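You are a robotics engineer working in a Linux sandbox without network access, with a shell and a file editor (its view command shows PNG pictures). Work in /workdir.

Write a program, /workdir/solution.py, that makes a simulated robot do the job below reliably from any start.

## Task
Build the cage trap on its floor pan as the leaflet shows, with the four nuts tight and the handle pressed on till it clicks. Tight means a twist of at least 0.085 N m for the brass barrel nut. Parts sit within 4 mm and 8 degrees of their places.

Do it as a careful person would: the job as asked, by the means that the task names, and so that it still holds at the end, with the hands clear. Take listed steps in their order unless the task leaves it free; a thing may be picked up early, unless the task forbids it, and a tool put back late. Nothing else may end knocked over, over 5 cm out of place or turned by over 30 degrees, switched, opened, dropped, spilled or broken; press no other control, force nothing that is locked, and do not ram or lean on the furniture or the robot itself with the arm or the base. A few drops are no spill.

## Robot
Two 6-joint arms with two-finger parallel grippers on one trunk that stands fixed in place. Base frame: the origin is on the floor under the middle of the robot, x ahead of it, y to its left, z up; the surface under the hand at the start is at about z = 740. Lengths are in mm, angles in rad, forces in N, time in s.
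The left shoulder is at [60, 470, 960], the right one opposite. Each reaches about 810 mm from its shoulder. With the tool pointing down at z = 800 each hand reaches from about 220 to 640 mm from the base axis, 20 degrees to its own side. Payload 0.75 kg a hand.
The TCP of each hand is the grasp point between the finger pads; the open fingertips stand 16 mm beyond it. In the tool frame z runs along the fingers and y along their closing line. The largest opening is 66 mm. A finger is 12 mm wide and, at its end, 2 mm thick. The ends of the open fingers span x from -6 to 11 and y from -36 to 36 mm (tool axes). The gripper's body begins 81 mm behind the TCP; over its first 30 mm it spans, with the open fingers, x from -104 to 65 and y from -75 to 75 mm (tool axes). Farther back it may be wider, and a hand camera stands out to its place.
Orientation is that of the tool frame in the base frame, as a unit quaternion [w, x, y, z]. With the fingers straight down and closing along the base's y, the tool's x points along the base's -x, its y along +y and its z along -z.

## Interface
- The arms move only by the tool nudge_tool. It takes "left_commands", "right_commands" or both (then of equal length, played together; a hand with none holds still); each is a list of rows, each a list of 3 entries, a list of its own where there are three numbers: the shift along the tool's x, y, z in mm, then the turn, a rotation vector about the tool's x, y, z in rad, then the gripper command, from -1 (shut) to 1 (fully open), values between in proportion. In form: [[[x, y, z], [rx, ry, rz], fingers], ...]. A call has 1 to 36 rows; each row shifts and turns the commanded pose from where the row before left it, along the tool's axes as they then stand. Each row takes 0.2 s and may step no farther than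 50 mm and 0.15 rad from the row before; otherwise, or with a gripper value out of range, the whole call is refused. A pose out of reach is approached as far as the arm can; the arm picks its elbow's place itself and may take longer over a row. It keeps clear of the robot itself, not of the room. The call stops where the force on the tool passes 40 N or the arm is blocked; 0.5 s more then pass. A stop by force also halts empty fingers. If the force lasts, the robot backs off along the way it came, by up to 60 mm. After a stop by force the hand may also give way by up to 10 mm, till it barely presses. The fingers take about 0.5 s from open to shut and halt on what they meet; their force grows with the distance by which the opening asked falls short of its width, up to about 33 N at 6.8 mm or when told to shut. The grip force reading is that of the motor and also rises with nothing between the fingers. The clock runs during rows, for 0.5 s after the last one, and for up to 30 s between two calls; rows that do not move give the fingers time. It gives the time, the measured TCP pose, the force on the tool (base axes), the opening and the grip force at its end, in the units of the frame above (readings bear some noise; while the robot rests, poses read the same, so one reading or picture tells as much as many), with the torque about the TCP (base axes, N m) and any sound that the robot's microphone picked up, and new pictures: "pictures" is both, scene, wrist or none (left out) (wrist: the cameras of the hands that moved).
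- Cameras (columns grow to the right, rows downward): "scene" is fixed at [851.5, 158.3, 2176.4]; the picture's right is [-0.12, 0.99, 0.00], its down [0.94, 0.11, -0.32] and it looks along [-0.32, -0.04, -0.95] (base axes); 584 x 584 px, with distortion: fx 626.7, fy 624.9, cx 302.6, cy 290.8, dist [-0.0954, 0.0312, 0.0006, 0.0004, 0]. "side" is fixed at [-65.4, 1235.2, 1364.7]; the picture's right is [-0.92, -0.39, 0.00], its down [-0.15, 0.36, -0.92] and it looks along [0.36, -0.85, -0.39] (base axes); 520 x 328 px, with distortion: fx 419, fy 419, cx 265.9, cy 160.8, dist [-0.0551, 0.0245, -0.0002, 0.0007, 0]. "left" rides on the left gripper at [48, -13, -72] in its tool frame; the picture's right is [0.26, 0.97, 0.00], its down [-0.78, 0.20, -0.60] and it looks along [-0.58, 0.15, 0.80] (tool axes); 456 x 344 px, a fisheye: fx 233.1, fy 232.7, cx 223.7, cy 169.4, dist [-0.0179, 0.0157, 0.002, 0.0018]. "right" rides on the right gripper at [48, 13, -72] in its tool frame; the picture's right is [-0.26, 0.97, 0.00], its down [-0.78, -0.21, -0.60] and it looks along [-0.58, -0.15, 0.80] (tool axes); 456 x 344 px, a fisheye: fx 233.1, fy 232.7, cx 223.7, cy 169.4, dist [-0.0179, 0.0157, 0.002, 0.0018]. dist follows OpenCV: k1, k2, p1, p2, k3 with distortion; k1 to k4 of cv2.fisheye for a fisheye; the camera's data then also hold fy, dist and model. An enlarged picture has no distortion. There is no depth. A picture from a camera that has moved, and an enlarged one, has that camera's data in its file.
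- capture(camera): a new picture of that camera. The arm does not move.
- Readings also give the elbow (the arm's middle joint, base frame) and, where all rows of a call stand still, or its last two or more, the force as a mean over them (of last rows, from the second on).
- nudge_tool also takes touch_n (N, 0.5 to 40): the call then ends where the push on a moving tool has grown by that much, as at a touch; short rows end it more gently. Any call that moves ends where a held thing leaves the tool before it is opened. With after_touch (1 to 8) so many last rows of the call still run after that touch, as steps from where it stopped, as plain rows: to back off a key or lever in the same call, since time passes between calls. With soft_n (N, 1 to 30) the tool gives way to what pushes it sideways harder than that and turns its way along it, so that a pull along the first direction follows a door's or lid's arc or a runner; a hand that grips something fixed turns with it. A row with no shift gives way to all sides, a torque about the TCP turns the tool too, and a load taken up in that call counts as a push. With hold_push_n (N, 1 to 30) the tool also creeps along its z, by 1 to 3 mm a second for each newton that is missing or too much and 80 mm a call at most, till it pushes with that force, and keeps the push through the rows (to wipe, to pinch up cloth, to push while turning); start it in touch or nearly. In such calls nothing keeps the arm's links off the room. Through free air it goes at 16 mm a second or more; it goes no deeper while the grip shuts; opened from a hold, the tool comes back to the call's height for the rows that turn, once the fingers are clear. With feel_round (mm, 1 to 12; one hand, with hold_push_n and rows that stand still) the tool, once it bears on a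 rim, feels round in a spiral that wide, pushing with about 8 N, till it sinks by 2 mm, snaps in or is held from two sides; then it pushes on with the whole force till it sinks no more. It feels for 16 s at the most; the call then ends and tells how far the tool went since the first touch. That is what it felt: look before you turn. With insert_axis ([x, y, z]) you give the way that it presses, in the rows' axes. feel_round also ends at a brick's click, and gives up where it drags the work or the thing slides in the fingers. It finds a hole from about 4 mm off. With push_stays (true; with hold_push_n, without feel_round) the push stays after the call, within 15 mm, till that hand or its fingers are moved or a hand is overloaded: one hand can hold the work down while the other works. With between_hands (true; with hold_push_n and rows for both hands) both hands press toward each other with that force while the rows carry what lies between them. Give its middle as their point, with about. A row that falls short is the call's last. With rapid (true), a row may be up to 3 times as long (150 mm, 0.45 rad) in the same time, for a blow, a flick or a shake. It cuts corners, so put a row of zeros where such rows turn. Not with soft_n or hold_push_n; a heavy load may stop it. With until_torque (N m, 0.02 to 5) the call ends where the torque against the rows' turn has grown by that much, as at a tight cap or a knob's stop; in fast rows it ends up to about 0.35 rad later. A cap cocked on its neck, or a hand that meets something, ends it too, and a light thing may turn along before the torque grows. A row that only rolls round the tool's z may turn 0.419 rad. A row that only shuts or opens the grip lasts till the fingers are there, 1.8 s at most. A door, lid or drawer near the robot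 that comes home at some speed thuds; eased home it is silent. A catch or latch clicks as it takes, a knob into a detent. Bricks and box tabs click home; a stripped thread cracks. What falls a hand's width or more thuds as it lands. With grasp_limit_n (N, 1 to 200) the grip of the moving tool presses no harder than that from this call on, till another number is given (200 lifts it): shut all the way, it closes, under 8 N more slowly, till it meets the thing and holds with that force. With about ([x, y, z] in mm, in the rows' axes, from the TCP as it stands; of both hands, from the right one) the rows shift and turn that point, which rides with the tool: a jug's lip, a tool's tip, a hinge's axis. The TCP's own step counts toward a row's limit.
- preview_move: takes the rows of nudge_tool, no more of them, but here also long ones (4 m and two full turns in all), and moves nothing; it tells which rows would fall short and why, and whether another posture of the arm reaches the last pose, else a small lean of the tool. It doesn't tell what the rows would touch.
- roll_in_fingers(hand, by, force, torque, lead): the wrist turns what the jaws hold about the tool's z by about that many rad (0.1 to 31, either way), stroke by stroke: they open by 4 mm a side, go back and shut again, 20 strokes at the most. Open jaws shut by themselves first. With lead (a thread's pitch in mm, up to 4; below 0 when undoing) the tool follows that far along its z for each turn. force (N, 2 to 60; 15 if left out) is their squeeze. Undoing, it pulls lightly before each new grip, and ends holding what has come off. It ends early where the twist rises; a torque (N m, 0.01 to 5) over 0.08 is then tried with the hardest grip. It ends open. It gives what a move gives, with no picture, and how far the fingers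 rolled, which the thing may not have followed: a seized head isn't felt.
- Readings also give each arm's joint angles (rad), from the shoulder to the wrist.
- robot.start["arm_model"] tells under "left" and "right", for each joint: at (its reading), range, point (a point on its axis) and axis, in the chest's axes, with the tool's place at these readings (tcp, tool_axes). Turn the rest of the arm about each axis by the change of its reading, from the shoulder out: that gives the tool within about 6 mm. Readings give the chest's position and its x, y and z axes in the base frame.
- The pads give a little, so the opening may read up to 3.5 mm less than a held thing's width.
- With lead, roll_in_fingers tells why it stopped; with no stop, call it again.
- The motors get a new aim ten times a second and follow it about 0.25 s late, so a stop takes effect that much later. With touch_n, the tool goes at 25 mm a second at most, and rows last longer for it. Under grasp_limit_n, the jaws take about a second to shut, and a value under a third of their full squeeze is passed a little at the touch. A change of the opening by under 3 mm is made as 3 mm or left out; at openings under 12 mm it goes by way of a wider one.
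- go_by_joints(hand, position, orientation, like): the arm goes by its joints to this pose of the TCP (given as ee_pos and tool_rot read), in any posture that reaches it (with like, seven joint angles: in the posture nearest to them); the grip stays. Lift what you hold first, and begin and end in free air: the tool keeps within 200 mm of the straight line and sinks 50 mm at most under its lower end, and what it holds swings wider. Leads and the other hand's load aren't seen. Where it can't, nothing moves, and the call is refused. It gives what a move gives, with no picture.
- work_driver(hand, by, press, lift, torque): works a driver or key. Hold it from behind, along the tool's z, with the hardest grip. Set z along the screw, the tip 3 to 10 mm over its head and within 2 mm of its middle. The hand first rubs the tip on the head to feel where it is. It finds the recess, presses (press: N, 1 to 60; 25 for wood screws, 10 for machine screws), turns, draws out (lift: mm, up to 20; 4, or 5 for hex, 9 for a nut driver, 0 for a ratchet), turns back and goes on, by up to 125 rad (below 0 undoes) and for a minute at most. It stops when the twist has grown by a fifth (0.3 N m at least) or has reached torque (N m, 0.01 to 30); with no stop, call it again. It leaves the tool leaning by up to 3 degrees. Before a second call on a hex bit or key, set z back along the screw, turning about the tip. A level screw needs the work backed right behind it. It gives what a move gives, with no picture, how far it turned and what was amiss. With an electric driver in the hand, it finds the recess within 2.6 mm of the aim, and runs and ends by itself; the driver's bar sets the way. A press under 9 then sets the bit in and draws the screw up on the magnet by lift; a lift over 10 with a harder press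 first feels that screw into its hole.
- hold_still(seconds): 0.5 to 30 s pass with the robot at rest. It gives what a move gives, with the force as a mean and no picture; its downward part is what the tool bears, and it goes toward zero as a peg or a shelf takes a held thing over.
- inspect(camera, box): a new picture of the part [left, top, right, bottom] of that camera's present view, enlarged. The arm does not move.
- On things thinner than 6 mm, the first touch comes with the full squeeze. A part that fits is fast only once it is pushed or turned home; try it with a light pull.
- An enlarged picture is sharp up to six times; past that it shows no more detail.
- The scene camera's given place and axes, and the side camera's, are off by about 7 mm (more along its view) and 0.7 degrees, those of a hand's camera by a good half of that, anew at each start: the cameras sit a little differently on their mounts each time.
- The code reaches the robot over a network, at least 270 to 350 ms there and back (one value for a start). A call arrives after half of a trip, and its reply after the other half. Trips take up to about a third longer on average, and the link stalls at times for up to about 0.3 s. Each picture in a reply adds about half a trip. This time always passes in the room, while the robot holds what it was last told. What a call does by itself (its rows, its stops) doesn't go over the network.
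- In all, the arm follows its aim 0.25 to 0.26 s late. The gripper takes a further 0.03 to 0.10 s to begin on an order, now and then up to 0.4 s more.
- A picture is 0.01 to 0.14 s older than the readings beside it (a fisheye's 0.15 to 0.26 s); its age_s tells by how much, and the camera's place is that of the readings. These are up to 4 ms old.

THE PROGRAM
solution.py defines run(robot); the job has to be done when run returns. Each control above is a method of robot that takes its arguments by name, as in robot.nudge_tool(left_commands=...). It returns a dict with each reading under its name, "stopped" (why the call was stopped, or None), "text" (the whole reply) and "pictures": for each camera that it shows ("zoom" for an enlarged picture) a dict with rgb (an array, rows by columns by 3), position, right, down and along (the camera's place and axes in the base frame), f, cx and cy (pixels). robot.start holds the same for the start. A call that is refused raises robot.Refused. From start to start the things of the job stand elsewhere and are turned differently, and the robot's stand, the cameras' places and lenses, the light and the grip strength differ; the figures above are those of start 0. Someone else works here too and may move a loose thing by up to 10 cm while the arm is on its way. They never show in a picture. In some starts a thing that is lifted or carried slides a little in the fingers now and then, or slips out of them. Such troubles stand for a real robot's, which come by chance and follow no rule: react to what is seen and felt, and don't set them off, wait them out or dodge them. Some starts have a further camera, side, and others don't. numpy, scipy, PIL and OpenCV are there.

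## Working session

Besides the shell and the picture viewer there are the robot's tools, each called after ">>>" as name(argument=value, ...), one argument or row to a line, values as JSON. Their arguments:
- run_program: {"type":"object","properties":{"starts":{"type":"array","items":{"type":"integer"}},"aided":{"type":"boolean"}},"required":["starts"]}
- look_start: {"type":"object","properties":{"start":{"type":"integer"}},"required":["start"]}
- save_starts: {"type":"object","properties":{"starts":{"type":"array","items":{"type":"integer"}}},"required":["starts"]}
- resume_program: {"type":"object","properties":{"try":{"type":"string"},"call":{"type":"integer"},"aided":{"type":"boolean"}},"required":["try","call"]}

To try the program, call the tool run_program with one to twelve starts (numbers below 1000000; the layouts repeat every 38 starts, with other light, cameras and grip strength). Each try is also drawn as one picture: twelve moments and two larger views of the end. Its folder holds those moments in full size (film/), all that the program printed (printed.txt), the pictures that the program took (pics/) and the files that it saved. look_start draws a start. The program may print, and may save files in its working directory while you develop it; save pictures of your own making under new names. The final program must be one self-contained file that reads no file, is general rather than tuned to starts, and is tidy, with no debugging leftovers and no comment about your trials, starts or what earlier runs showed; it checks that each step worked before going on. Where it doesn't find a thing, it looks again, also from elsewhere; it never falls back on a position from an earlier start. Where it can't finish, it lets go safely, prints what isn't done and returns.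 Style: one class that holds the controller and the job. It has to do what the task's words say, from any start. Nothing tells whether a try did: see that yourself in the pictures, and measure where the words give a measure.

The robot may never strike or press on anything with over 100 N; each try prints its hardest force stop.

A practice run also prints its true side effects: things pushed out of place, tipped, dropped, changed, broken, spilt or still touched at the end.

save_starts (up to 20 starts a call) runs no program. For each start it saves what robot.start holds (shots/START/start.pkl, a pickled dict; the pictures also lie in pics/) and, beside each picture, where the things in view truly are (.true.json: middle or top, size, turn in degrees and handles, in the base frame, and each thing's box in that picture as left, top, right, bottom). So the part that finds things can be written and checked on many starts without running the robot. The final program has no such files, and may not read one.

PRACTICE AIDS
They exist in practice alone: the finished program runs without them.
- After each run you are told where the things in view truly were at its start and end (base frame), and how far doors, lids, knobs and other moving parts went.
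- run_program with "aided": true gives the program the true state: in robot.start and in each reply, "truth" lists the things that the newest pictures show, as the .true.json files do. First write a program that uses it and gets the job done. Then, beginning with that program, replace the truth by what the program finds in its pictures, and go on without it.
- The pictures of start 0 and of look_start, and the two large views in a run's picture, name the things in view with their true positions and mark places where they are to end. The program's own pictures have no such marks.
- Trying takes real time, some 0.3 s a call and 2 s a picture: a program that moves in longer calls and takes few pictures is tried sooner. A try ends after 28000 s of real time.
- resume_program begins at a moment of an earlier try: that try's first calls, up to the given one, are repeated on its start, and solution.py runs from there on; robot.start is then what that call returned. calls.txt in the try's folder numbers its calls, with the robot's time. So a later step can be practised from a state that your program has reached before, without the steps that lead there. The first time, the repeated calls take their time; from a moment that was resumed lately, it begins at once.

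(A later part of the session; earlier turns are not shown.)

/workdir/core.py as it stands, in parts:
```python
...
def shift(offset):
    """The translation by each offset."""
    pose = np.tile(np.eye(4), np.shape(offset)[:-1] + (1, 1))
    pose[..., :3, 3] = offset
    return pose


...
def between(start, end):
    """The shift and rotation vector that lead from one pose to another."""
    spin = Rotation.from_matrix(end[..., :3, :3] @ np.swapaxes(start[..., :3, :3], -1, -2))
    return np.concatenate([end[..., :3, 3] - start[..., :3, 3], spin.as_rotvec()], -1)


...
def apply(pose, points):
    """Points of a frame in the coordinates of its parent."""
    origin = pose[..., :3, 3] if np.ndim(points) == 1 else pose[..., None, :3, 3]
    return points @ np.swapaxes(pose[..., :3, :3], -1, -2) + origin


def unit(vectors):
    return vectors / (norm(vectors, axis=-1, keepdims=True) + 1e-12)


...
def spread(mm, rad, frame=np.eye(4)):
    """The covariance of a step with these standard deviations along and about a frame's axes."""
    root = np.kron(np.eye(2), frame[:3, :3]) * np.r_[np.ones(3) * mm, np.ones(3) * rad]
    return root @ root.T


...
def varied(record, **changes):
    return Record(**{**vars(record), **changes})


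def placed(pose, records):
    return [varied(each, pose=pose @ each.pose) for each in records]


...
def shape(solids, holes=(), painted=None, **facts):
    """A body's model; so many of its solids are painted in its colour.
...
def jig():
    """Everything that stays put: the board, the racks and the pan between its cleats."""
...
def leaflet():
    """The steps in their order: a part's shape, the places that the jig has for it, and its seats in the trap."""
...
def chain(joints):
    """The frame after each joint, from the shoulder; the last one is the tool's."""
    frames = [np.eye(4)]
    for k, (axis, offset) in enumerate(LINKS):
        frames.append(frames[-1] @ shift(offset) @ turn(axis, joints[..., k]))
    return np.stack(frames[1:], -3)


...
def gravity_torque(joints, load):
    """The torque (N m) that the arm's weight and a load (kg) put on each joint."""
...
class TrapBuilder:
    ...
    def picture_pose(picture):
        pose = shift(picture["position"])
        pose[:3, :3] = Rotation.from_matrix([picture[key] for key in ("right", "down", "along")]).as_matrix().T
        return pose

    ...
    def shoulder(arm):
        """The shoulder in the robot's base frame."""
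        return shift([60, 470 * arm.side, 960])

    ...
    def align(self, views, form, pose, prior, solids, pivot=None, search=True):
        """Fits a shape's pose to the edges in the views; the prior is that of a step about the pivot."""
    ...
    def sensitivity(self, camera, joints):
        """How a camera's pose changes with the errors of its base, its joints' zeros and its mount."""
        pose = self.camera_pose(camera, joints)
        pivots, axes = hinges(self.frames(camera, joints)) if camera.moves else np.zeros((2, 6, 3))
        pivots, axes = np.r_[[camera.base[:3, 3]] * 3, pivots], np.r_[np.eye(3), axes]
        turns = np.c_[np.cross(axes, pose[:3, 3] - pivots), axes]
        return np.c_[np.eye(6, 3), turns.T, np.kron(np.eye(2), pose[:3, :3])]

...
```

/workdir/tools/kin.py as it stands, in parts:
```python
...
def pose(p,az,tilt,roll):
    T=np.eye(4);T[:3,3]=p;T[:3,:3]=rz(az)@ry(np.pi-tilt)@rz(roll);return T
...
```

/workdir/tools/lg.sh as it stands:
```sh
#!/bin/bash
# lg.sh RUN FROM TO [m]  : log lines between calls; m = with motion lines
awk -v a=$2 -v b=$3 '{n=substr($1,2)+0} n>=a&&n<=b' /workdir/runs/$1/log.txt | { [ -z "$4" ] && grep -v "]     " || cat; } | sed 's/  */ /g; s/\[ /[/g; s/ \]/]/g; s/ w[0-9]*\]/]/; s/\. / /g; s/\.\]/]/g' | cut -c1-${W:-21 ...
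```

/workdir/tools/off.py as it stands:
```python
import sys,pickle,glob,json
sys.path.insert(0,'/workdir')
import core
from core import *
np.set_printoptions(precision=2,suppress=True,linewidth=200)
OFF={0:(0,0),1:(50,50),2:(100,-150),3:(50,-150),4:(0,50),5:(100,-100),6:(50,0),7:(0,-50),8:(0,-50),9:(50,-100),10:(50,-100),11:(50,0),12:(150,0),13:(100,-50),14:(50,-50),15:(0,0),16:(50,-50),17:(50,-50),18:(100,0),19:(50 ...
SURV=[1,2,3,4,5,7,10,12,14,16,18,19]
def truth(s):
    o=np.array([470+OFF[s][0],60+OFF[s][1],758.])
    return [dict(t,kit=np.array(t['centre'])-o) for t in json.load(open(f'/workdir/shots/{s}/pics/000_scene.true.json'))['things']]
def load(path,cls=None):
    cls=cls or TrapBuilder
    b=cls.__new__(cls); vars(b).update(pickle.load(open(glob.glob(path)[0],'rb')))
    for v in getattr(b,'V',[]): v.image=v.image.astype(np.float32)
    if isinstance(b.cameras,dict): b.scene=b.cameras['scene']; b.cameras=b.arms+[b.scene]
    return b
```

View /workdir/v/a.png

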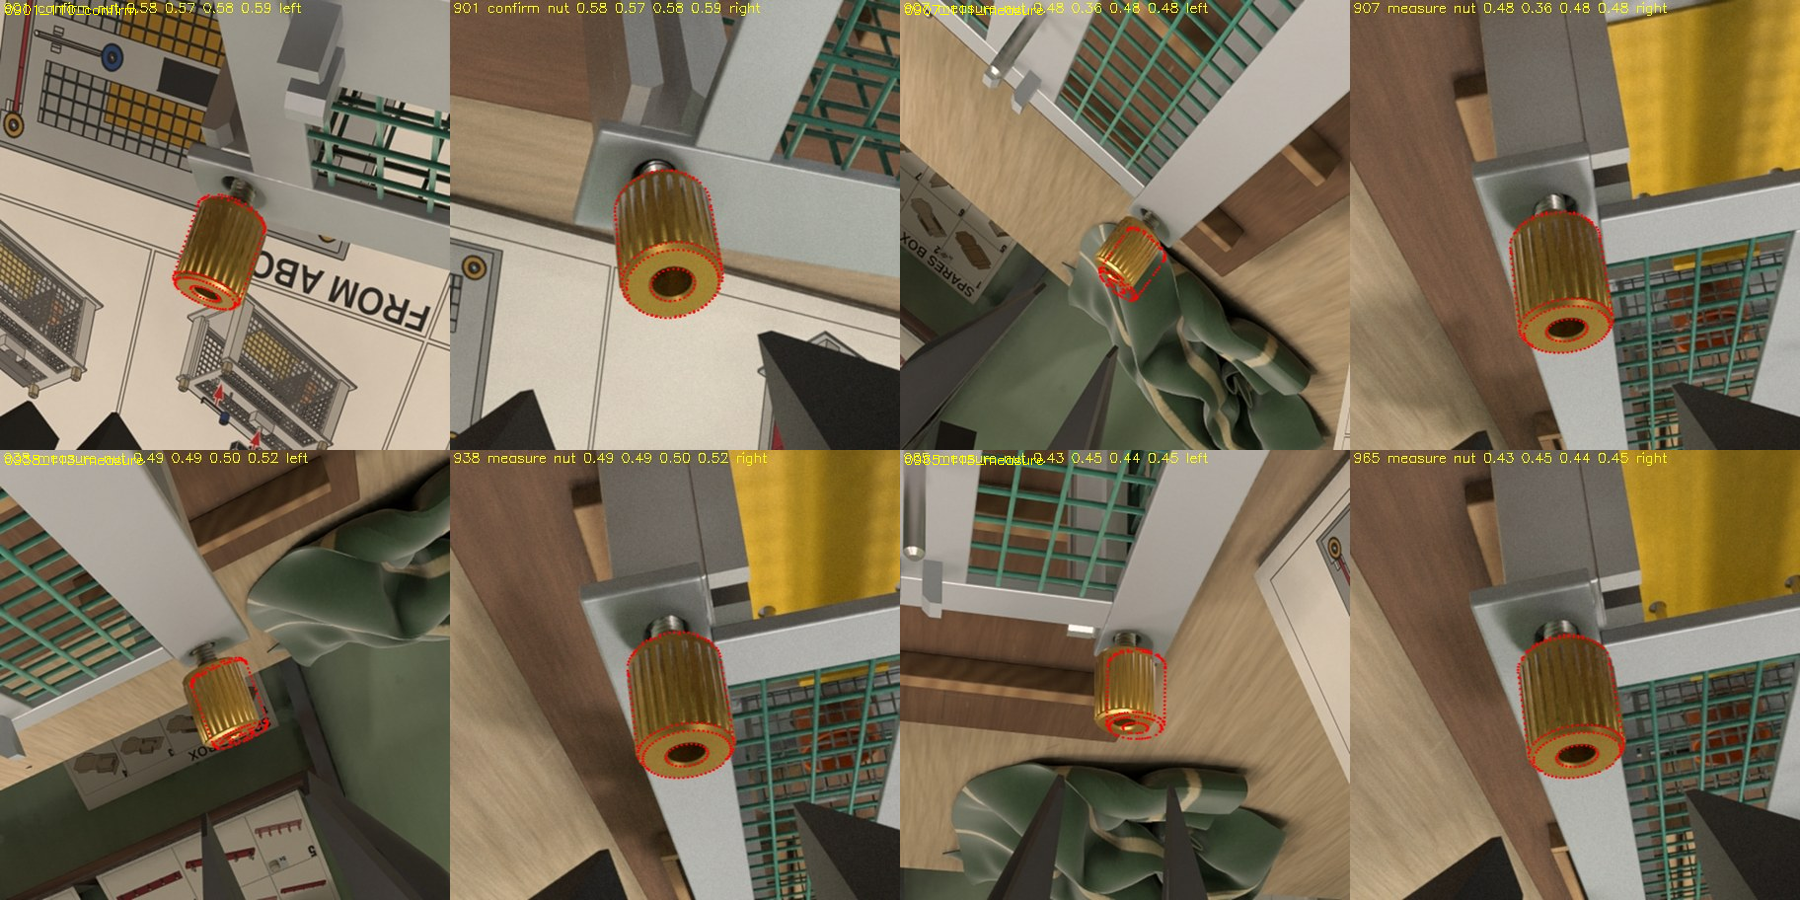

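```bash
cd /workdir && cat > tools/camerr.py <<'E'
from off import *
F={f.name:f for f,_,_ in leaflet()}
for run in sys.argv[1:]:
    b=load(sorted(glob.glob(f'/workdir/runs/{run}/state/*.pkl'))[-1]); f=open(f'/workdir/runs/{run}/obs.pkl','rb'); last={}
    print(run,'zero',[a.zero for a in b.arms])
    while 1:
        try: o=pickle.load(f)
        except EOFError: break
        if o['name']!='nut' or o['who']!='measure': continue
        for v in o['views']:
            if v.joints is None: continue
            if v.camera in last and abs(last[v.camera]-v.joints).max()<.15: continue
            last[v.camera]=v.joints
            v.image=cv2.imdecode(v.image,1).astype(np.float32); mid=apply(o['after'],F['nut'].middle)
            if o['true'] is None or norm(o['true']-mid)>8 or norm(mid-v.pose[:3,3])>170: continue
            fit=b.align([v],F['nut'],shift(o['true']-mid)@o['after'],spread(2,.01),o['solids'])
            d=apply(fit.pose,F['nut'].middle)-o['true']; u=unit(mid-v.pose[:3,3]); d-=u*(u@d)
            print(o['n'],v.camera[0],v.joints,'err',d.round(1),round(norm(d),1),'m %.2f'%fit.match,'tq',gravity_torque(v.joints,0)[3:])
E
cd tools; OMP_NUM_THREADS=1 python3 camerr.py 026_start20 026_start23 026_start24 026_start26 023_start12 023_start13 024_start21
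```

```text
026_start20 zero [array([-0.  ,  0.01, -0.  ,  0.01,  0.01,  0.01]), array([-0.01, -0.  , -0.01,  0.03, -0.05, -0.05])]
821 l [-0.71  0.94  0.58  0.33  1.41 -1.09] err [0.3 0.  0.3] 0.4 m 0.66 tq [-0.29  0.18 -0.  ]
907 r [ 0.44  1.05  0.44  0.59  1.47 -1.22] err [3.2 1.5 2.5] 4.3 m 0.66 tq [-0.47  0.14  0.  ]
026_start23 zero [array([ 0.01,  0.  , -0.01, -0.03,  0.04, -0.02]), array([ 0.02,  0.  ,  0.  , -0.06, -0.02,  0.02])]
489 l [-0.59  0.96  0.5   0.17  1.6  -1.4 ] err [-0.1 -0.1 -0.1] 0.2 m 0.67 tq [-0.19  0.08 -0.  ]
650 l [-0.65  0.54  1.25  0.04  1.31 -2.51] err [-0.2  0.2  0.1] 0.3 m 0.62 tq [-0.07 -0.03 -0.  ]
720 r [ 0.74  0.97  0.48  0.19  1.68 -1.32] err [-0.2 -0.5 -0.2] 0.6 m 0.69 tq [-0.21  0.03  0.  ]
026_start24 zero [array([ 0.01, -0.  ,  0.01, -0.01,  0.01,  0.05]), array([-0.01,  0.01,  0.  ,  0.06, -0.03,  0.01])]
445 l [-0.91  1.03  0.55  0.71  1.14 -1.18] err [ 0.1 -0.4  0.1] 0.4 m 0.66 tq [-0.49  0.25 -0.  ]
634 l [-0.92  0.99  0.47  0.25  1.56 -1.16] err [-0.1  0.  -0.1] 0.2 m 0.66 tq [-0.24  0.12 -0.  ]
717 r [ 0.6   0.53  1.29 -0.05  1.36 -2.51] err [-0.6  0.4  0.3] 0.8 m 0.46 tq [-0.   -0.08  0.  ]
026_start26 zero [array([-0.02,  0.01, -0.  ,  0.05,  0.03, -0.02]), array([-0.01, -0.01,  0.  , -0.  ,  0.02,  0.01])]
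495 l [-0.63  0.99  0.52  0.43  1.4  -1.23] err [ 1.4 -1.1  0.4] 1.8 m 0.70 tq [-0.37  0.18 -0.  ]
589 r [ 0.51  0.96  0.68  0.61  0.91 -0.94] err [0.1 0.  0.1] 0.2 m 0.74 tq [-0.37  0.36 -0.  ]
790 r [ 0.63  1.    0.47  0.36  1.49 -1.15] err [1.  0.3 0.2] 1.0 m 0.75 tq [-0.32  0.16 -0.  ]
023_start12 zero [array([ 0.01,  0.  ,  0.01, -0.05, -0.02, -0.03]), array([ 0.  ,  0.01, -0.01, -0.02, -0.03, -0.01])]
023_start13 zero [array([ 0.01,  0.  , -0.  , -0.  ,  0.  , -0.1 ]), array([-0.01,  0.01, -0.02,  0.07,  0.03, -0.01])]
560 l [-0.76  0.99  0.63  0.74  1.22 -1.17] err [ 0.2 -0.   0.3] 0.3 m 0.69 tq [-0.51  0.18  0.  ]
640 r [ 0.43  0.98  0.66  0.62  1.08 -1.13] err [ 0.2 -0.   0.1] 0.2 m 0.72 tq [-0.43  0.26 -0.  ]
712 l [-0.65  0.92  0.57 -0.    1.65 -2.43] err [-0.1  0.3  0.1] 0.4 m 0.62 tq [-0.04 -0.05  0.  ]
024_start21 zero [array([ 0.  ,  0.  , -0.01,  0.04, -0.01,  0.02]), array([ 0.01,  0.  , -0.  ,  0.01,  0.01, -0.06])]
450 l [-0.73  0.91  0.66  0.44  1.38 -1.23] err [-0.   0.1  0. ] 0.1 m 0.70 tq [-0.37  0.15 -0.  ]
548 r [ 0.48  1.01  0.48  0.48  1.44 -1.14] err [-0.  0.  0.] 0.1 m 0.74 tq [-0.39  0.17  0.  ]
645 l [-0.68  0.69  0.99 -0.05  1.46 -2.59] err [-0.3  0.2  0.2] 0.5 m 0.64 tq [-0.   -0.06  0.  ]
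```

```bash
cd /workdir && ls runs/026_start20 runs/026_start20/pics | head -30; ls runs/026_start20/pics | wc -l; sed -n 903,909p runs/026_start20/calls.txt | cut -c1-300; sed -n 903,909p runs/026_start20/replies.txt | cut -c1-400; cut -d' ' -f4- runs/026_start2*/replies.txt | sed 's/[0-9.]\+/N/g' | sort | uniq -c | sort -rn | head
```

```text
runs/026_start20:
calls.txt
dbg
film
film.png
log.txt
mov.pkl
obs.pkl
pics
printed.txt
replies.txt
solution.py
state

runs/026_start20/pics:
000_left.json
000_left.png
000_right.json
000_right.png
000_scene.json
000_scene.png
000_side.json
000_side.png
004_zoom.json
004_zoom.png
007_zoom.json
007_zoom.png
010_zoom.json
010_zoom.png
012_zoom.json
972
903 1986.8 s nudge_tool
904 1989.7 s nudge_tool
905 1993.1 s nudge_tool
906 1993.5 s inspect
907 1994.0 s inspect
908 1996.2 s nudge_tool
909 1997.2 s nudge_tool
903 nudge_tool t=1986.8 left joints allow a turn about the tool's z of: [1.222, -4.712]
904 nudge_tool t=1989.7 right joints allow a turn about the tool's z of: [4.189, -1.745]
905 nudge_tool t=1993.1 left joints allow a turn about the tool's z of: [1.745, -4.189]
906 inspect t=1993.1 4.82 times; it has an f, cx and cy of its own
907 inspect t=1993.1 3.19 times; it has an f, cx and cy of its own
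908 nudge_tool t=1996.2 right joints allow a turn about the tool's z of: [4.189, -1.745]
909 nudge_tool t=1997.2 right joints allow a turn about the tool's z of: [4.189, -1.745]
   1421 N times; it has an f, cx and cy of its own
   1166 right joints allow a turn about the tool's z of: [N, -N]
   1144 left joints allow a turn about the tool's z of: [N, -N]
    305 
     15 right joints allow a turn about the tool's z of: [N, -N] | stopped in row N (right hand): the held thing left the tool; the commanded pose is now the measured one
      3 left joints allow a turn about the tool's z of: [N, -N] | heard: snap
      2 left joints allow a turn about the tool's z of: [N, -N] | stopped in row N (left hand): the held thing left the tool; the commanded pose is now the measured one
```

```bash
cd /workdir && ls runs/026_start20/pics | grep "^90[0-9]"; cat > /tmp/a.py <<'E'
from off import *
F={f.name:f for f,_,_ in leaflet()}
run='026_start20'
b=load(sorted(glob.glob(f'/workdir/runs/{run}/state/*.pkl'))[-1]); f=open(f'/workdir/runs/{run}/obs.pkl','rb'); a=b.arms[1]
while 1:
    try: o=pickle.load(f)
    except EOFError: break
    if o['n']<880: continue
    for v in o['views']:
        if v.camera!='right': continue
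        j=json.load(open(f'/workdir/runs/{run}/pics/{o["n"]:03d}_zoom.json')); j=j.get('camera',j)
        P=b.picture_pose(j); Q=b.shoulder(a)@chain(v.joints)[-1]@a.nominal_mount
        print(o['n'],v.joints,between(Q,P)*[1,1,1,1e3,1e3,1e3],j['f'],j['cx'],j['cy'],j.get('age_s'))
E
cd tools; PYTHONPATH=$PYTHONPATH:. python3 /tmp/a.py || cat ../runs/026_start20/pics/907_zoom.json
```

```text
900_zoom.json
900_zoom.png
901_zoom.json
901_zoom.png
909_zoom.json
909_zoom.png
885 [ 0.79  0.47  1.78 -0.48  1.1   2.13] [ 134.57  257.12   94.71 -203.47  168.29 1902.45] 776.9 204.6 477.1 0.231Traceback (most recent call last):
  File "/tmp/a.py", line 11, in <module>
    j=json.load(open(f'/workdir/runs/{run}/pics/{o["n"]:03d}_zoom.json')); j=j.get('camera',j)
                ~~~~^^^^^^^^^^^^^^^^^^^^^^^^^^^^^^^^^^^^^^^^^^^^^^^^^^^^
FileNotFoundError: [Errno 2] No such file or directory: '/workdir/runs/026_start20/pics/893_zoom.json'
cat: ../runs/026_start20/pics/907_zoom.json: No such file or directory
```

```bash
cd /workdir/tools; sed -i 's/{o\["n"\]:03d}/{o["n"]+3:03d}/' /tmp/a.py; PYTHONPATH=$PYTHONPATH:. python3 /tmp/a.py
```

```text
Traceback (most recent call last):
  File "/tmp/a.py", line 11, in <module>
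    j=json.load(open(f'/workdir/runs/{run}/pics/{o["n"]+3:03d}_zoom.json')); j=j.get('camera',j)
                ~~~~^^^^^^^^^^^^^^^^^^^^^^^^^^^^^^^^^^^^^^^^^^^^^^^^^^^^^^
FileNotFoundError: [Errno 2] No such file or directory: '/workdir/runs/026_start20/pics/888_zoom.json'
```

```bash
cd /workdir/tools; cat > /tmp/a.py <<'E'
from off import *
run='026_start20'
b=load(sorted(glob.glob(f'/workdir/runs/{run}/state/*.pkl'))[-1]); f=open(f'/workdir/runs/{run}/obs.pkl','rb'); a=b.arms[1]
J=[json.load(open(p)) for p in glob.glob(f'/workdir/runs/{run}/pics/*_zoom.json')]; J=[j.get('camera',j) for j in J]
while 1:
    try: o=pickle.load(f)
    except EOFError: break
    if o['n']<880: continue
    for v in o['views']:
        if v.camera!='right': continue
        j=min(J,key=lambda j:abs(j['f']-v.focal)+abs(j['cx']-.5-v.centre[0])+abs(j['cy']-.5-v.centre[1]))
        P=b.picture_pose(j); Q=b.shoulder(a)@chain(v.joints)[-1]@a.nominal_mount
        print(o['n'],v.joints,between(Q,P)*[1,1,1,1e3,1e3,1e3],j['f'],j['cx'],j['cy'],j.get('age_s'))
E
PYTHONPATH=$PYTHONPATH:. python3 /tmp/a.py
```

```text
885 [ 0.79  0.47  1.78 -0.48  1.1   2.13] [-0.83  0.12  0.21  0.54  0.14 -0.46] 1014.3 223.8 553.8 0.243
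893 [ 0.64  0.85  0.75 -0.08  1.2   0.17] [-0.13  0.22  0.23 -0.8   0.46 -0.28] 743.7 217.4 321.4 0.226
901 [ 0.64  0.76  0.85 -0.08  1.21  0.17] [-0.09  0.23  0.26  0.23  0.27 -0.42] 1010.6 199.3 531.4 0.225
907 [ 0.44  1.05  0.44  0.59  1.47 -1.22] [-0.01  0.45 -0.03 -0.7   1.24 -0.2 ] 743.7 232.5 534.3 0.232
925 [ 0.44  1.03  0.5   0.59  1.44 -1.24] [ 0.03  0.83  0.27 -0.11 -0.34  0.65] 767.4 270.2 473.8 0.212
938 [ 0.44  1.03  0.5   0.59  1.44 -1.24] [ 0.06  0.61 -0.13 -0.83 -0.58  0.48] 771.8 254.9 507.1 0.236
951 [ 0.44  1.06  0.45  0.59  1.46 -1.23] [-0.15  0.59  0.25 -0.79  1.11 -0.22] 768.1 252.3 467.0 0.225
965 [ 0.44  1.04  0.48  0.59  1.45 -1.24] [-0.19  0.75  0.24 -0.89  0.55 -0.46] 766.7 246.6 493.5 0.218
980 [ 0.44  1.04  0.48  0.59  1.45 -1.24] [-0.12  0.32  0.34 -0.95  0.29 -0.79] 768.1 272.0 460.5 0.238
993 [ 0.44  1.06  0.46  0.59  1.46 -1.23] [-0.09  0.5   0.43 -1.16 -0.22 -0.25] 782.9 248.6 429.6 0.225
1010 [ 0.44  1.07  0.44  0.59  1.47 -1.22] [-0.22  0.7   0.26 -0.69 -0.23 -0.36] 757.4 273.5 450.3 0.241
1026 [ 0.44  1.04  0.48  0.6   1.45 -1.24] [-0.07  0.76  0.12 -1.43 -0.17 -0.33] 772.5 274.4 476.9 0.228
1039 [ 0.44  1.04  0.48  0.6   1.45 -1.24] [-0.1   0.42  0.32 -1.17  0.54  0.1 ] 774.7 260.7 490.4 0.233
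1056 [ 0.44  1.06  0.45  0.59  1.46 -1.23] [-0.26  0.56  0.22 -0.66  0.77 -0.79] 767.4 234.6 483.6 0.228
1056 [ 0.44  1.06  0.45  0.59  1.46 -1.23] [-0.26  0.56  0.22 -0.66  0.77 -0.79] 767.4 234.6 483.6 0.228
1070 [ 0.44  1.05  0.5   0.59  1.44 -1.24] [-0.26  0.36  0.26 -0.99  0.77 -1.2 ] 763.1 257.8 433.7 0.217
```

```bash
cd /workdir/tools; cat > /tmp/a.py <<'E'
from off import *
F={f.name:f for f,_,_ in leaflet()}
for run,ns,cam in (('026_start20',(901,907,938,965),'right'),('026_start26',(495,),'left'),('026_start26',(790,),'right')):
  b=load(sorted(glob.glob(f'/workdir/runs/{run}/state/*.pkl'))[-1]); f=open(f'/workdir/runs/{run}/obs.pkl','rb'); a=b.arms[cam=='right']
  P=[p for p in b.parts if p.shape.name in('roof','corner post','treadle','long panel')]
  form=shape(b.jig.shape.solids+[s for p in P for s in placed(p.pose,p.shape.solids)])
  while 1:
    try: o=pickle.load(f)
    except EOFError: break
    if o['n'] not in ns: continue
    for v in o['views']:
        if v.camera!=cam: continue
        v.image=cv2.imdecode(v.image,1).astype(np.float32)
        n=shape(placed(shift(o['true']-[0,0,8]),F['nut'].solids)); fm=varied(form,edges=np.r_[form.edges,n.edges,n.edges],solids=form.solids+n.solids)
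        S=b.sensitivity(a,v.joints)[:,6:12]; out=[]
        for k in range(6):
            fit=b.align([v],fm,np.eye(4),np.outer(S[:,k],S[:,k])*.02**2+spread(.3,.001),[],v.pose[:3,3])
            out.append('%.2f:%.0f'%(fit.match,-1e3*np.linalg.lstsq(S[:,[k]]*np.c_[[1,1,1,300,300,300]],fit.step*[1,1,1,300,300,300])[0][0]))
        print(run,o['n'],v.joints,out,gravity_torque(v.joints,0))
E
OMP_NUM_THREADS=1 PYTHONPATH=$PYTHONPATH:. python3 /tmp/a.py
```

```text
026_start20 901 [ 0.64  0.76  0.85 -0.08  1.21  0.17] ['0.44:-0', '0.44:-1', '0.43:-1', '0.44:0', '0.44:-2', '0.43:6'] [ 0.   10.21  4.48  0.07  0.3  -0.  ]
026_start20 907 [ 0.44  1.05  0.44  0.59  1.47 -1.22] ['0.28:4', '0.49:7', '0.49:11', '0.23:16', '0.28:7', '0.22:39'] [ 0.   10.95  4.32 -0.47  0.14  0.  ]
026_start20 938 [ 0.44  1.03  0.5   0.59  1.44 -1.24] ['0.42:3', '0.48:2', '0.46:4', '0.41:6', '0.47:4', '0.43:2'] [ 0.   10.9   4.33 -0.47  0.14  0.  ]
026_start20 965 [ 0.44  1.04  0.48  0.59  1.45 -1.24] ['0.37:4', '0.43:3', '0.42:5', '0.39:17', '0.38:5', '0.39:5'] [ 0.   10.93  4.33 -0.47  0.13  0.  ]
026_start26 495 [-0.63  0.99  0.52  0.43  1.4  -1.23] ['0.59:1', '0.57:1', '0.57:4', '0.59:-2', '0.56:6', '0.59:-3'] [ 0.   10.85  4.37 -0.37  0.18 -0.  ]
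026_start26 790 [ 0.63  1.    0.47  0.36  1.49 -1.15] ['0.52:1', '0.54:1', '0.53:2', '0.53:2', '0.52:7', '0.53:-5'] [ 0.   10.82  4.32 -0.32  0.16 -0.  ]
```

```bash
cd /workdir; for s in 23 24 26; do grep "RECOVER R" runs/026_start$s/log.txt | cut -c1-100; echo; done; n=$(grep "held up" runs/026_start23/log.txt | head -1 | sed 's/\[\([0-9]*\).*/\1/'); W=190 tools/lg.sh 026_start23 $((n-8)) $((n+3)) m;  n=$(grep "===== lever" runs/026_start26/log.txt | head -1 | sed 's/\[\([0-9]*\).*/\1/'); W=210 tools/lg.sh 026_start26 $n $((n+70)) | grep -v "part \|register"
```

```text
[230 t425 w738] RECOVER RuntimeError: the right hand is held up
[666 t1384 w2643] RECOVER RuntimeError: the left arm was stopped: stopped in row 32 (left hand): the
[814 t1682 w3082] RECOVER RuntimeError: the lever has shifted
[821 t1689 w3094] RECOVER RuntimeError: the lever is not where it was
[896 t1833 w3292] RECOVER RuntimeError: the shutter has shifted

[125 t234 w405] RECOVER RuntimeError: the right arm has no free way
[230 t428 w739] RECOVER RuntimeError: the right arm was stopped: stopped in row 4 (right hand): the 
[506 t1025 w1994] RECOVER RuntimeError: the right arm was stopped: stopped in row 5 (right hand): th
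[760 t1634 w3024] RECOVER RuntimeError: the handle has shifted
[864 t1814 w3300] RECOVER RuntimeError: the lever sticks 3 mm above its place

[843 t1865 w3368] RECOVER RuntimeError: the handle is not where it was
[895 t1964 w3510] RECOVER RuntimeError: the lever has shifted
[901 t1972 w3519] RECOVER RuntimeError: the lever has shifted
[906 t1980 w3530] RECOVER RuntimeError: the lever has shifted
[920 t2008 w3566] RECOVER RuntimeError: the lever has shifted

[222 t416] l traverse<watch<put 13 at [37.1 84.2 256.9] miss [-0.3 -2.4 -1 2.4 3.6 -5.4] F [-4.1 2.3 0] [0.05 0.03 -0.08] o 66.0
[224 t416] observe gauge corner post True match 0.72 0.44 0.43 0.44 675 step [-0.3 0.1 0.1 2.5 5.2 -10.6] at [48.5 -107.4 190.1] true [49 -107 189]
[225 t419] r glide<offer<put 3 at [52 -107.8 205.8] miss [-0.6 -0.8 -9.1 -4.9 8.8 -4.8] F [4.2 5.1 -0.1] [-0.01 -0.08 -0.05] o 19.2 part [50.6 -111.3 115.9]
[226 t420] r settle<offer<put 1 at [50.7 -107.2 216.8] miss [-2 -0.3 1.9 -5.6 3.8 -0.8] F [-0.6 -0.6 -2.8] [0.01 -0.06 0.04] o 19.2 part [49.7 -110.8 126.9]
[227 t421] r settle<offer<put 1 at [52.8 -105.8 212.6] miss [0.1 1.2 -2.4 1.9 -1.2 3.1] F [3.1 3.1 -0.1] [-0.03 0.02 -0.01] o 19.2 part [52.2 -108.6 122.6]
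[228 t422] r settle<offer<put 1 at [53.3 -107 224.4] miss [0.7 -0.1 9.4 8.5 -3.9 2.5] F [-4.1 -4.4 -2.4] [0.05 -0.05 -0.02] o 19.2 part [53 -109.3 134.4]
[229 t423] r put 1 at [53.6 -106.7 225.2] miss [0.3 0.4 0.8 3.1 -2.2 -0.9] F [3 4.8 0.4] [-0.02 0.01 -0.02] o 19.2 part [53.6 -108.7 135.2]
[230 t425] r glide<put 1 at [53.3 -107.2 221.7] miss [-0.3 -0.5 -5.3 -2.7 4.2 -2.4] F [-3.9 -4.1 -1.6] [0.07 0.01 0.03] o 19.2 part [52.8 -109.4 131.7]
[230 t425] RECOVER RuntimeError: the right hand is held up
[233 t427] PLAN corner post right pinch [-0.65 -3.02 89.95] z [0.61 0.01 -0.79] -> [52 -110 3] [0.61 0 -0.79] q [0.81 0.94 0.86 -0.52 0.96 -2.09] drop 0 cost 1.3 room -1 cpu 0.01
[892 t1953] saved handle
[892 t1953] ===== lever [0 -52 111]
[893 t1953] PLAN lever right pinch [3.08 0 12.77] z [0.61 0.13 -0.78] -> [-112.35 -345.48 0] [0.74 -0.27 -0.62] q [0.81 0.6 2.13 -1.62 0.79 -0.53] drop 0 cost 5.11 room 0.0 cpu 3.41
[895 t1964] observe locate lever True match 0.57 0.46 0.48 0.44 217 step [-1.7 46.3 2.7 3054.2 151.2 -10.2] at [-217.5 -297 -10.8] true [-217 -343 -13]
[895 t1964] RECOVER RuntimeError: the lever has shifted
[899 t1969] PLAN lever right pinch [-2.17 0 12.25] z [0.49 0.03 -0.87] -> [0 -52 111] [0.87 -0 -0.5] q [0.98 1.02 0.83 -1.12 0.91 -1.61] drop 0 cost 3.69 room 0 cpu 0.12
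[901 t1972] observe locate lever True match 0.56 0.48 0.41 0.62 140 step [0.8 -46.7 0.6 3064.1 73.3 -47.7] at [-216.7 -343.6 -10.2] true [-217 -343 -13]
[901 t1972] RECOVER RuntimeError: the lever has shifted
[904 t1975] PLAN lever right pinch [2.41 0 11.65] z [0.24 -0.04 -0.97] -> [-142.88 -241.8 8.9] [0.21 -0.16 -0.97] q [0.81 0.63 1.65 -0.34 0.84 1.68] drop 2 cost 12.21 room 0 cpu 1.92
[906 t1980] observe locate lever True match 0.53 0.40 0.53 0.43 197 step [1.2 0.2 -4.7 193 -67.6 35.3] at [-215.5 -343.4 -14.9] true [-217 -343 -13]
[906 t1980] RECOVER RuntimeError: the lever has shifted
[909 t1983] PLAN lever right pinch [2.24 -52 10.79] z [0.01 0.14 -0.99] -> air [-233.2 63.51 281.89] [-0.16 0.99 0.04] q [0.98 0.5 1.61 2.11 0.89 0.82] drop 0 cost 5.59 room -4.9 cpu 4.03
[911 t1990] observe locate lever True match 0.44 0.59 0.48 0.59 228 step [-1.8 0.1 0.7 -28 33.4 -30.8] at [-217.2 -343.3 -14.2] true [-217 -343 -13]
[915 t1997] shut right (3, 200) 1.6 33.0 F [0 0.7 0.5] [-0.03 0.04 -0.04]
[920 t2008] observe gauge lever True match 0.45 0.51 0.44 0.50 342 step [-0.1 -4.2 -0.8 61.6 28.8 -140.6] at [-256.3 56.5 287.7] true [-256 56 288]
[920 t2008] RECOVER RuntimeError: the lever has shifted
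[923 t2012] PLAN lever right pinch [4.3 -50.93 11.64] z [-0.16 0.99 0.04] -> air [-190.33 -118.14 270.59] [-0.26 0.97 -0.03] q [0.56 0.29 1.96 1.75 1.3 0.85] drop 0 cost 5.34 room -1 cpu 0.62
[927 t2018] observe gauge lever True match 0.53 0.53 0.49 0.53 348 step [-0.4 -0 -0.3 -9.2 -7.9 -0.7] at [-214.6 -121.9 279.1] true [-214 -122 279]
[930 t2025] shut left (14, 200) 12.7 32.8 F [-3.8 3.6 -0.2] [-0.04 0.02 -0.01]
[933 t2029] PLAN lever left pinch [-1.82 0 12.29] z [0.09 -0.71 -0.7] -> [0 -52 111] [0.71 -0 -0.71] q [-0.9 0.97 0.76 0.67 0.97 1.96] drop 0 cost 2.84 room -1 cpu 0.02
[937 t2040] observe gauge lever True match 0.74 0.67 0.49 0.48 278 step [1.1 0.3 2.1 2.1 -19.9 24.5] at [1.6 -75.1 153.6] true [2 -75 153]
[943 t2048] observe gauge lever True match 0.46 0.36 0.29 0.33 274 step [1.6 -0.7 -5.6 17.1 27.4 -14] at [1.8 -76.2 132.3] true [0 -75 129]
[951 t2061] observe confirm lever True match 0.61 0.52 0.47 0.50 374 step [0.2 0.4 0.3 17.4 -11.3 18] at [0.2 -74.7 119.1] true [0 -74 119]
[952 t2061] saved lever
[952 t2061] ===== shutter [0 -110 7]
[953 t2061] PLAN shutter left pinch [28 0 80] z [-0.38 0 -0.92] -> air [-242.27 0.2 235.83] [-0.04 -0.38 -0.92] q [-0.8 0.15 1.35 -0.36 1.35 -2.25] drop 0 cost 3.98 room 0 cpu 0.46
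[955 t2070] observe locate shutter True match 0.51 0.51 0.58 0.53 155 step [0.6 2.5 0.1 84.8 0.1 2.3] at [-104.4 247.5 67.6] true [-105 240 67]
[959 t2077] shut left (3, 200) 2.1 32.9 F [6.7 -4 -0.5] [-0.14 0.11 0.09]
```

```bash
cd /workdir; W=200 tools/lg.sh 024_start20 0 0; W=200 tools/lg.sh 026_start24 112 140 m | grep -v "part nut\|register"; echo; W=200 tools/lg.sh 026_start24 835 880 m;  echo; W=200 tools/lg.sh 026_start23 810 880 | grep -v "part nut\|register"
```

```text
[112 t216] r glide<lower<put 2 at [1.1 83 23.2] miss [1 1.2 1 1.6 -4.5 -4.5] F [-4.1 -4.4 2.1] [-0.04 0.02 0] o 31.7 part [1.1 83.2 6.4]
[113 t217] r glide<lower<put 2 at [1.1 82.8 20.7] miss [1 1 3.5 1.6 -4.8 -0.5] F [-2.1 -2.8 3.4] [-0.08 -0.01 0.03] o 31.7 part [1.1 83 3.9]
[115 t220] r glide<back_off<put 5 at [0.6 48.1 56.7] miss [0.1 0.3 -0 2.7 -0.2 0.7] F [4.9 3 -2.8] [-0.05 -0.06 -0.07] o 43.8
[117 t220] observe confirm bait cup True match 0.76 0.75 0.76 0.76 251 step [0.9 0.9 0.9 -11.9 3 0] at [0.9 82.9 16.9] true [1 83 16]
[118 t220] saved cup
[118 t220] ===== bait guard [0 52 3]
[119 t220] PLAN bait guard left pinch [-23.65 0 46] z [0.71 0 -0.71] -> [0 52 3] [0.71 0 -0.71] q [-1.06 1.11 0.74 0.83 1.01 -1.45] drop 0 cost 2.46 room 0 cpu 0.05
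[120 t227] l traverse<travel<take 11 at [-162.3 316.8 80.9] miss [1.7 1.8 -0.5 1.8 -3.9 4.6] F [-0.1 -0.4 1.4] [0.02 -0.04 0.06] o 23.1
[121 t227] observe locate bait guard True match 0.76 0.74 0.73 0.74 175 step [-0.9 -0.1 -0.2 9.5 -2.2 9.5] at [-105.9 314.9 30.8] true [-105 315 31]
[122 t230] l glide<take 3 at [-148.5 314.3 62] miss [-1.2 0.1 -1.4 -1 4.9 -4] F [-1.4 1.6 0.7] [-0.02 0.04 -0.05] o 23.1
[123 t231] l glide<take 4 at [-129.8 314.3 46.2] miss [-0.3 -0.2 0.4 1.3 -0.7 -1.2] F [-1.4 2 1.6] [0.01 0.01 0.05] o 23.1
[124 t233] shut left (3, 200) 1.8 33.2 F [0.2 2 0.8] [0.02 0.07 -0.02]
[125 t234] l glide 4 at [-128 314.8 76.2] miss [0.2 0.8 -1.2 2.1 5.1 2] F [-0.1 -1.3 -2.6] [-0.04 0.04 0.01] o 1.8 part [-105.8 315.4 29.5]
[125 t234] RECOVER RuntimeError: the right arm has no free way
[128 t237] PLAN bait guard left pinch [-22.3 0 46.6] z [0.71 0.01 -0.7] -> [0 52 3] [0.71 0 -0.7] q [-1.06 1.12 0.73 0.83 1.01 -1.46] drop 0 cost 1.92 room -1 cpu 0.02
[129 t244] r traverse<travel<park<make_way 20 at [-160.7 -533.7 250.4] miss [-0.5 -0.7 1.4 -4.1 -5.9 -4.8] F [2.2 1 -2.4] [0 -0.08 -0.01] o 65.8
[130 t249] l traverse<travel<put 19 at [-24.4 54.4 76.4] miss [-2.1 2.4 -2.2 7.4 3.9 2.1] F [-3.1 4.8 1.2] [0.02 0.06 0.12] o 1.8 part [-2.3 54.8 29.7]
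[131 t252] r traverse<watch<put 10 at [9.4 -221.9 157.8] miss [-0.2 -0.7 -2.2 -5.3 3.3 2.3] F [-3.4 -0.4 0.1] [-0.04 0.05 0.06] o 65.8
[133 t252] observe gauge bait guard True match 0.71 0.67 0.71 0.62 549 step [1.9 -0.1 1.1 -4.1 -1.6 5] at [0.1 54.1 61.8] true [1 54 61]
[134 t255] l glide<offer<put 3 at [-19.5 51.8 75.8] miss [1 -0.3 1.5 -2.1 -6.8 2.4] F [-3.8 6.4 0] [-0.04 -0.05 -0.03] o 1.8 part [-1.2 51.6 27.6]
[135 t256] l settle<offer<put 1 at [-22 51.7 72.7] miss [-1.5 -0.4 -1.7 3 7.4 -6.2] F [3.5 -6.1 -1.7] [0.01 0.05 0] o 1.8 part [-4.4 51.6 24.2]
[136 t257] l settle<offer<put 1 at [-20.5 52.6 74.1] miss [-0 0.5 -0.2 1 -2.2 2.3] F [1 -1.8 -1.5] [0 0.04 0.04] o 1.8 part [-2.4 52.6 25.8]
[137 t260] l offer<put 8 at [-23.2 51.7 54.6] miss [1 -0.5 1.1 -2.4 3.6 0.8] F [2.5 -5 -2.2] [0.02 0.11 0.05] o 1.8 part [0.8 51.5 9]
[139 t260] observe gauge bait guard True match 0.70 0.70 0.66 0.70 332 step [0.5 0.1 -0.1 -0.2 -0.8 1.9] at [1.4 51.7 39.9] true [1 52 39]
[140 t263] l glide<lower<put 2 at [-23.4 51.4 50.6] miss [1.3 -0.6 2 -3.6 -1.8 -0.2] F [-1.2 1 2.4] [0.16 0.09 0.12] o 1.8 part [1.4 51.2 5]

[836 t1765] observe gauge lever True match 0.40 0.43 0.43 0.38 288 step [-0.7 0.9 1.3 -27 -11.9 33.5] at [0.2 -74.4 129.9] true [1 -74 128]
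[837 t1769] r glide<lower<put 3 at [4.1 -103.5 129.1] miss [2.9 0.8 6.3 5.1 -9.6 -2.3] F [-1.6 -1.7 6.2] [0.02 0.08 0.06] o 1.5 part [3.1 -51.2 122.6]
[839 t1769] observe gauge lever True match 0.41 0.41 0.44 0.39 292 step [-1.6 -0.1 0.3 13.3 -10.2 75.5] at [1.3 -74.5 130.6] true [2 -74 129]
[840 t1774] r feel_round<lower<put 13 at [1.3 -103.5 128.4] miss [0.7 0.8 1.8 3.3 -1.2 -2.4] F [-2.7 -1.8 3] [0.03 0.05 0.04] o 1.5 part [0.8 -51.2 121.7]
[841 t1776] r glide<lower<put 2 at [1.9 -103.6 128.1] miss [1.3 0.7 5.7 5.3 -7.8 -2.3] F [-6 -2.9 10.7] [-0.02 0.13 0.03] o 1.5 part [1.5 -51.3 121.6]
[843 t1776] observe gauge lever True match 0.40 0.42 0.42 0.37 292 step [-0.7 0.2 0.1 0.3 -9 8.5] at [0.6 -74.2 129.4] true [1 -74 128]
[844 t1782] r feel_round<lower<put 13 at [0.2 -104 124.3] miss [-0.9 0.6 -1 -1.7 0.1 2] F [-3.3 -1.2 0.5] [0.03 -0.06 0.04] o 1.5 part [-1 -51.5 117.5]
[845 t1783] r glide<lower<put 2 at [0.5 -103.5 120.6] miss [-0.6 1 2.4 1.9 -6.4 4.4] F [-5.2 -1.7 6.2] [-0.11 0.15 0] o 1.5 part [-0.8 -51 114]
[846 t1784] r glide<lower<put 2 at [0.9 -103.5 120.5] miss [-0.2 1 5.6 2.1 -7.4 4.2] F [-10.8 -6.5 11.5] [-0.05 0.11 0.02] o 1.5 part [-0.4 -51 113.9]
[848 t1784] observe gauge lever True match 0.41 0.43 0.39 0.38 304 step [1.1 -0.1 -0.3 5.5 -3.6 -7.5] at [0.8 -74.2 121.4] true [1 -74 120]
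[849 t1790] r feel_round<lower<put 13 at [0.8 -103.5 120.7] miss [0.6 1 3 4.3 -3.9 2.8] F [-4.2 -1.2 3.8] [-0.04 0.01 0] o 1.5 part [0.5 -51 113.7]
[850 t1791] r glide<lower<put 2 at [1 -103.4 120.5] miss [0.8 1 5.1 5.9 -7 2.5] F [-7 -4.2 11.3] [-0.09 0.16 0.04] o 1.5 part [0.8 -51 113.6]
[852 t1791] observe gauge lever True match 0.41 0.44 0.40 0.39 286 step [0.2 -0.1 -0.2 -5 7.3 -2.5] at [0.9 -74.3 121.1] true [1 -74 120]
[853 t1796] r feel_round<lower<put 13 at [0.7 -103.4 120.7] miss [0.6 0.9 3.1 1 -3.2 5.1] F [2.7 2.3 1.4] [-0.03 0.06 -0.01] o 1.5 part [0.4 -51.1 113.5]
[854 t1798] r glide<lower<put 2 at [1 -103.4 120.6] miss [0.9 1 5.2 1.3 -9.5 5.3] F [-6.4 -3.1 9.4] [-0.11 0.09 0.01] o 1.5 part [0.7 -51 113.4]
[856 t1798] observe gauge lever True match 0.39 0.45 0.40 0.36 310 step [0.3 0.1 -0.2 -5.9 10.1 1.7] at [1.1 -74.1 121] true [1 -74 119]
[857 t1803] r feel_round<lower<put 13 at [0.3 -103.6 120.7] miss [0.6 0.8 3.1 3 -4.9 -1.7] F [2.6 1.8 0] [0.05 0 -0.01] o 1.5 part [0.7 -51.2 113.5]
[858 t1804] r glide<lower<put 2 at [0.7 -103.5 120.6] miss [1 0.9 5.1 3.6 -12.6 1.4] F [-3.6 -2.1 7.9] [-0.05 0.11 0.04] o 1.5 part [1.1 -51.1 113.4]
[860 t1804] observe gauge lever True match 0.40 0.42 0.42 0.40 293 step [0.3 -0.1 -0.5 -17.9 10.7 -0.7] at [1.3 -74.4 120.7] true [2 -74 119]
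[861 t1810] r feel_round<lower<put 13 at [0.4 -103.3 120.7] miss [1 1 3.6 6.5 -7.6 0.7] F [-4.2 -3.2 4.8] [0.02 -0.05 0.02] o 1.5 part [1 -51 113.8]
[862 t1811] r glide<lower<put 2 at [1 -103.3 120.7] miss [1.6 0.9 5.3 7 -11.5 0.2] F [-1.5 -0.7 7] [-0.01 0.04 0.01] o 1.5 part [1.7 -51 113.8]
[863 t1812] r put 1 at [1 -103.2 120.7] miss [-0 0.1 -0 -1.5 -0.6 -0.1] F [-1.6 -0.5 2.4] [0.02 -0.05 -0.02] o 1.5 part [1.7 -50.9 113.7]
[864 t1814] r glide<put 4 at [0.4 -103.9 150.6] miss [-0.6 -0.7 -0.9 3.2 1.9 -0.8] F [-0.2 0.1 0.3] [0.02 -0.05 0] o 1.5 part [1.1 -51.6 143.7]
[864 t1814] RECOVER RuntimeError: the lever sticks 3 mm above its place
[867 t1816] PLAN lever right pinch [-0.6 -52.24 7.29] z [0.49 0.37 -0.79] -> [-159.91 -81.53 0] [0.4 -0.45 -0.8] q [1.18 0.66 1.77 -0.7 1.14 2.48] drop 0 cost 5.71 room -1 cpu 0.55
[868 t1822] r traverse<travel<put 19 at [-213 -85.9 23.2] miss [-1 -0.7 0.9 -4.1 2.9 1.7] F [0 0.1 1.7] [-0.07 0.04 -0.06] o 1.5 part [-160.9 -82.2 15.7]
[869 t1827] l traverse<watch<put 15 at [-143.1 69.3 123.9] miss [-0.1 0.1 0.2 -0.6 4.2 1.6] F [-2.4 2 0.8] [0.01 0.08 -0.04] o 65.8
[871 t1827] observe gauge lever True match 0.37 0.35 0.28 0.30 359 step [0.2 -1.6 -2.1 14.1 2.4 -14.9] at [-183.8 -86.3 20.5] true [-184 -86 20]
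[872 t1830] r glide<offer<put 3 at [-212.4 -84.5 11.3] miss [-0.2 -0.6 -1 -1.8 -1 -2.4] F [-1.5 -2.1 1.2] [-0.07 0 -0.06] o 1.5 part [-160.1 -82.2 2.1]
[874 t1834] r glide<back_off<put 5 at [-231.3 -60.6 50.7] miss [1.3 0.7 0 -3.6 1.1 3.5] F [-0.3 0.6 -1.9] [0.06 -0.06 0.05] o 12.5
[876 t1834] observe confirm lever True match 0.48 0.43 0.36 0.38 388 step [-0 0.8 -0.8 -6.9 -19.1 -28] at [-183 -82.7 7] true [-183 -82 8]
[877 t1834] PLAN lever right pinch [0 0 10] z [0.25 -0.12 -0.96] -> [0 -52 111] [0.13 0.22 -0.97] q [0.59 0.67 1.15 0.08 1.11 -0.53] drop 0 cost 1.08 room 0 cpu 0.02
[878 t1839] r traverse<travel<take 4 at [-170.5 -75.5 59] miss [1.9 -0.3 1.4 3.5 -2.2 -3.8] F [1.9 2.8 -2.5] [-0.1 0 0] o 33.4
[879 t1839] observe locate lever True match 0.49 0.49 0.37 0.37 186 step [0.3 -0.1 -0 0.9 0.3 17.9] at [-182.7 -82.8 7] true [-183 -82 8]
[880 t1842] r glide<take 3 at [-166.1 -78.6 34.5] miss [-0.1 -0.5 0.9 3.6 -1.7 2] F [-0.2 -0.2 1.3] [-0.07 0.06 -0.05] o 33.4

[810 t1674] observe confirm handle True match 0.77 0.78 0.78 0.79 364 step [-0.2 1.8 0.4 -0.9 -4.2 -2.2] at [-0.2 21.8 143.3] true None
[811 t1674] saved handle
[811 t1674] ===== lever [0 -52 111]
[812 t1674] PLAN lever right pinch [0 0 10] z [0.28 -0.31 -0.91] -> [-172.83 -251.68 0] [-0.38 -0.04 -0.92] q [0.63 0.7 1.56 0.28 1.25 0.41] drop 0 cost 4.25 room 0 cpu 0.75
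[814 t1682] observe locate lever True match 0.33 0.19 0.18 0.18 227 step [-11.4 -4.1 -3.3 171.9 -55.6 400] at [-228.4 -300.4 -4.2] true [-227 -304 -10]
[814 t1682] RECOVER RuntimeError: the lever has shifted
[817 t1685] PLAN lever right pinch [0 0 10] z [-0.01 0.18 -0.98] -> [-157.35 -365.98 0] [-0.32 0.38 -0.87] q [0.19 0.53 1.96 0.62 1.01 0.66] drop 0 cost 4.5 room 0 cpu 1.01
[821 t1689] observe observe lever False match 0.30 0.15 0.10 0.10 325 step [0 0 0 0 0 0] at [-228.4 -300.4 -4.2] true [-227 -304 -10]
[821 t1689] observe locate lever False match 0.30 0.15 0.10 0.10 325 step [0 0 0 0 0 0] at [-228.4 -300.4 -4.2] true [-227 -304 -10]
[821 t1689] RECOVER RuntimeError: the lever is not where it was
[826 t1694] observe confirm lever True match 0.44 0.26 0.24 0.22 333 step [4.2 -2.4 -12.9 -130.4 207.4 -127.9] at [-224.2 -302.8 -17.1] true [-227 -304 -10]
[826 t1694] PLAN lever right pinch [0.01 0.01 14.39] z [-0 0.28 -0.96] -> [-160.65 -389.55 0] [-0.14 -0.27 -0.95] q [0.51 0.48 1.94 -0.13 1.01 -0.46] drop 0 cost 5.81 room 0.0 cpu 3.83
[828 t1703] observe locate lever True match 0.68 0.33 0.31 0.35 185 step [1.2 0.5 -1.5 -3.8 -92.2 -36.7] at [-223 -302.3 -18.6] true [-227 -304 -10]
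[831 t1708] shut right (14, 200) 12.6 32.8 F [-0.9 -0.8 1.7] [0.03 0.02 0.05]
[836 t1717] observe gauge lever True match 0.43 0.40 0.38 0.55 291 step [6.6 19.9 -5.4 -282.3 553.8 1263] at [-141.7 -389.8 16.8] true [-161 -413 37]
[837 t1717] PLAN lever right pinch [1.93 -1.95 12.15] z [-0.14 -0.27 -0.95] -> [-164.5 -332.94 0] [-0.18 0.2 -0.96] q [0.42 0.43 2.03 0.43 0.82 -2.08] drop 0 cost 6.51 room -1 cpu 0.54
[841 t1728] observe gauge lever True match 0.43 0.60 0.32 0.35 301 step [17.5 -33.7 0.1 -9.4 14.1 -1869.7] at [-143.7 -344.7 21.2] true [-144 -344 21]
[842 t1728] PLAN lever right pinch [2 2.92 11.62] z [-0.18 0.19 -0.96] -> [-153.8 -167.45 0] [0.25 -0 -0.97] q [0.92 0.61 1.68 -0.24 0.75 1.22] drop 0 cost 8.46 room -1 cpu 0.54
[847 t1747] observe gauge lever True match 0.47 0.41 0.33 0.29 335 step [0.1 0.5 0.6 11.9 16.2 -27.6] at [-174.5 -175.2 24.6] true [-173 -175 24]
[853 t1755] observe confirm lever True match 0.52 0.54 0.43 0.41 395 step [0.5 -0 -0.1 2.2 -7.3 3.4] at [-174.8 -176.1 7.7] true [-174 -176 8]
[854 t1755] PLAN lever right pinch [0 0 10] z [0.5 -0.07 -0.86] -> [0 -52 111] [0.25 0.43 -0.87] q [0.73 0.85 0.9 0.26 0.92 2.74] drop 0 cost 1.57 room 0 cpu 0.02
[856 t1763] observe locate lever True match 0.51 0.49 0.46 0.38 204 step [0.8 -0.4 0 0.1 -0.4 32.8] at [-174 -176.5 7.8] true [-174 -176 8]
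[860 t1770] shut right (14, 200) 12.2 32.6 F [-1.7 -3.6 0.3] [0.07 0.01 0.07]
[866 t1787] observe gauge lever True match 0.39 0.46 0.45 0.46 260 step [0.3 -0.5 1.7 -45.9 21.1 7.9] at [-0.5 -75.6 152.5] true [-3 -74 151]
[872 t1794] observe gauge lever True match 0.34 0.45 0.49 0.39 213 step [0 0.4 -1 42.4 -14.1 -0.6] at [0.3 -73.7 128.6] true [-2 -73 128]
[875 t1797] observe gauge lever True match 0.33 0.44 0.45 0.34 243 step [0.1 -0.1 0.1 -5.5 5.3 3.1] at [0.6 -73.7 127.7] true [-2 -73 127]
```

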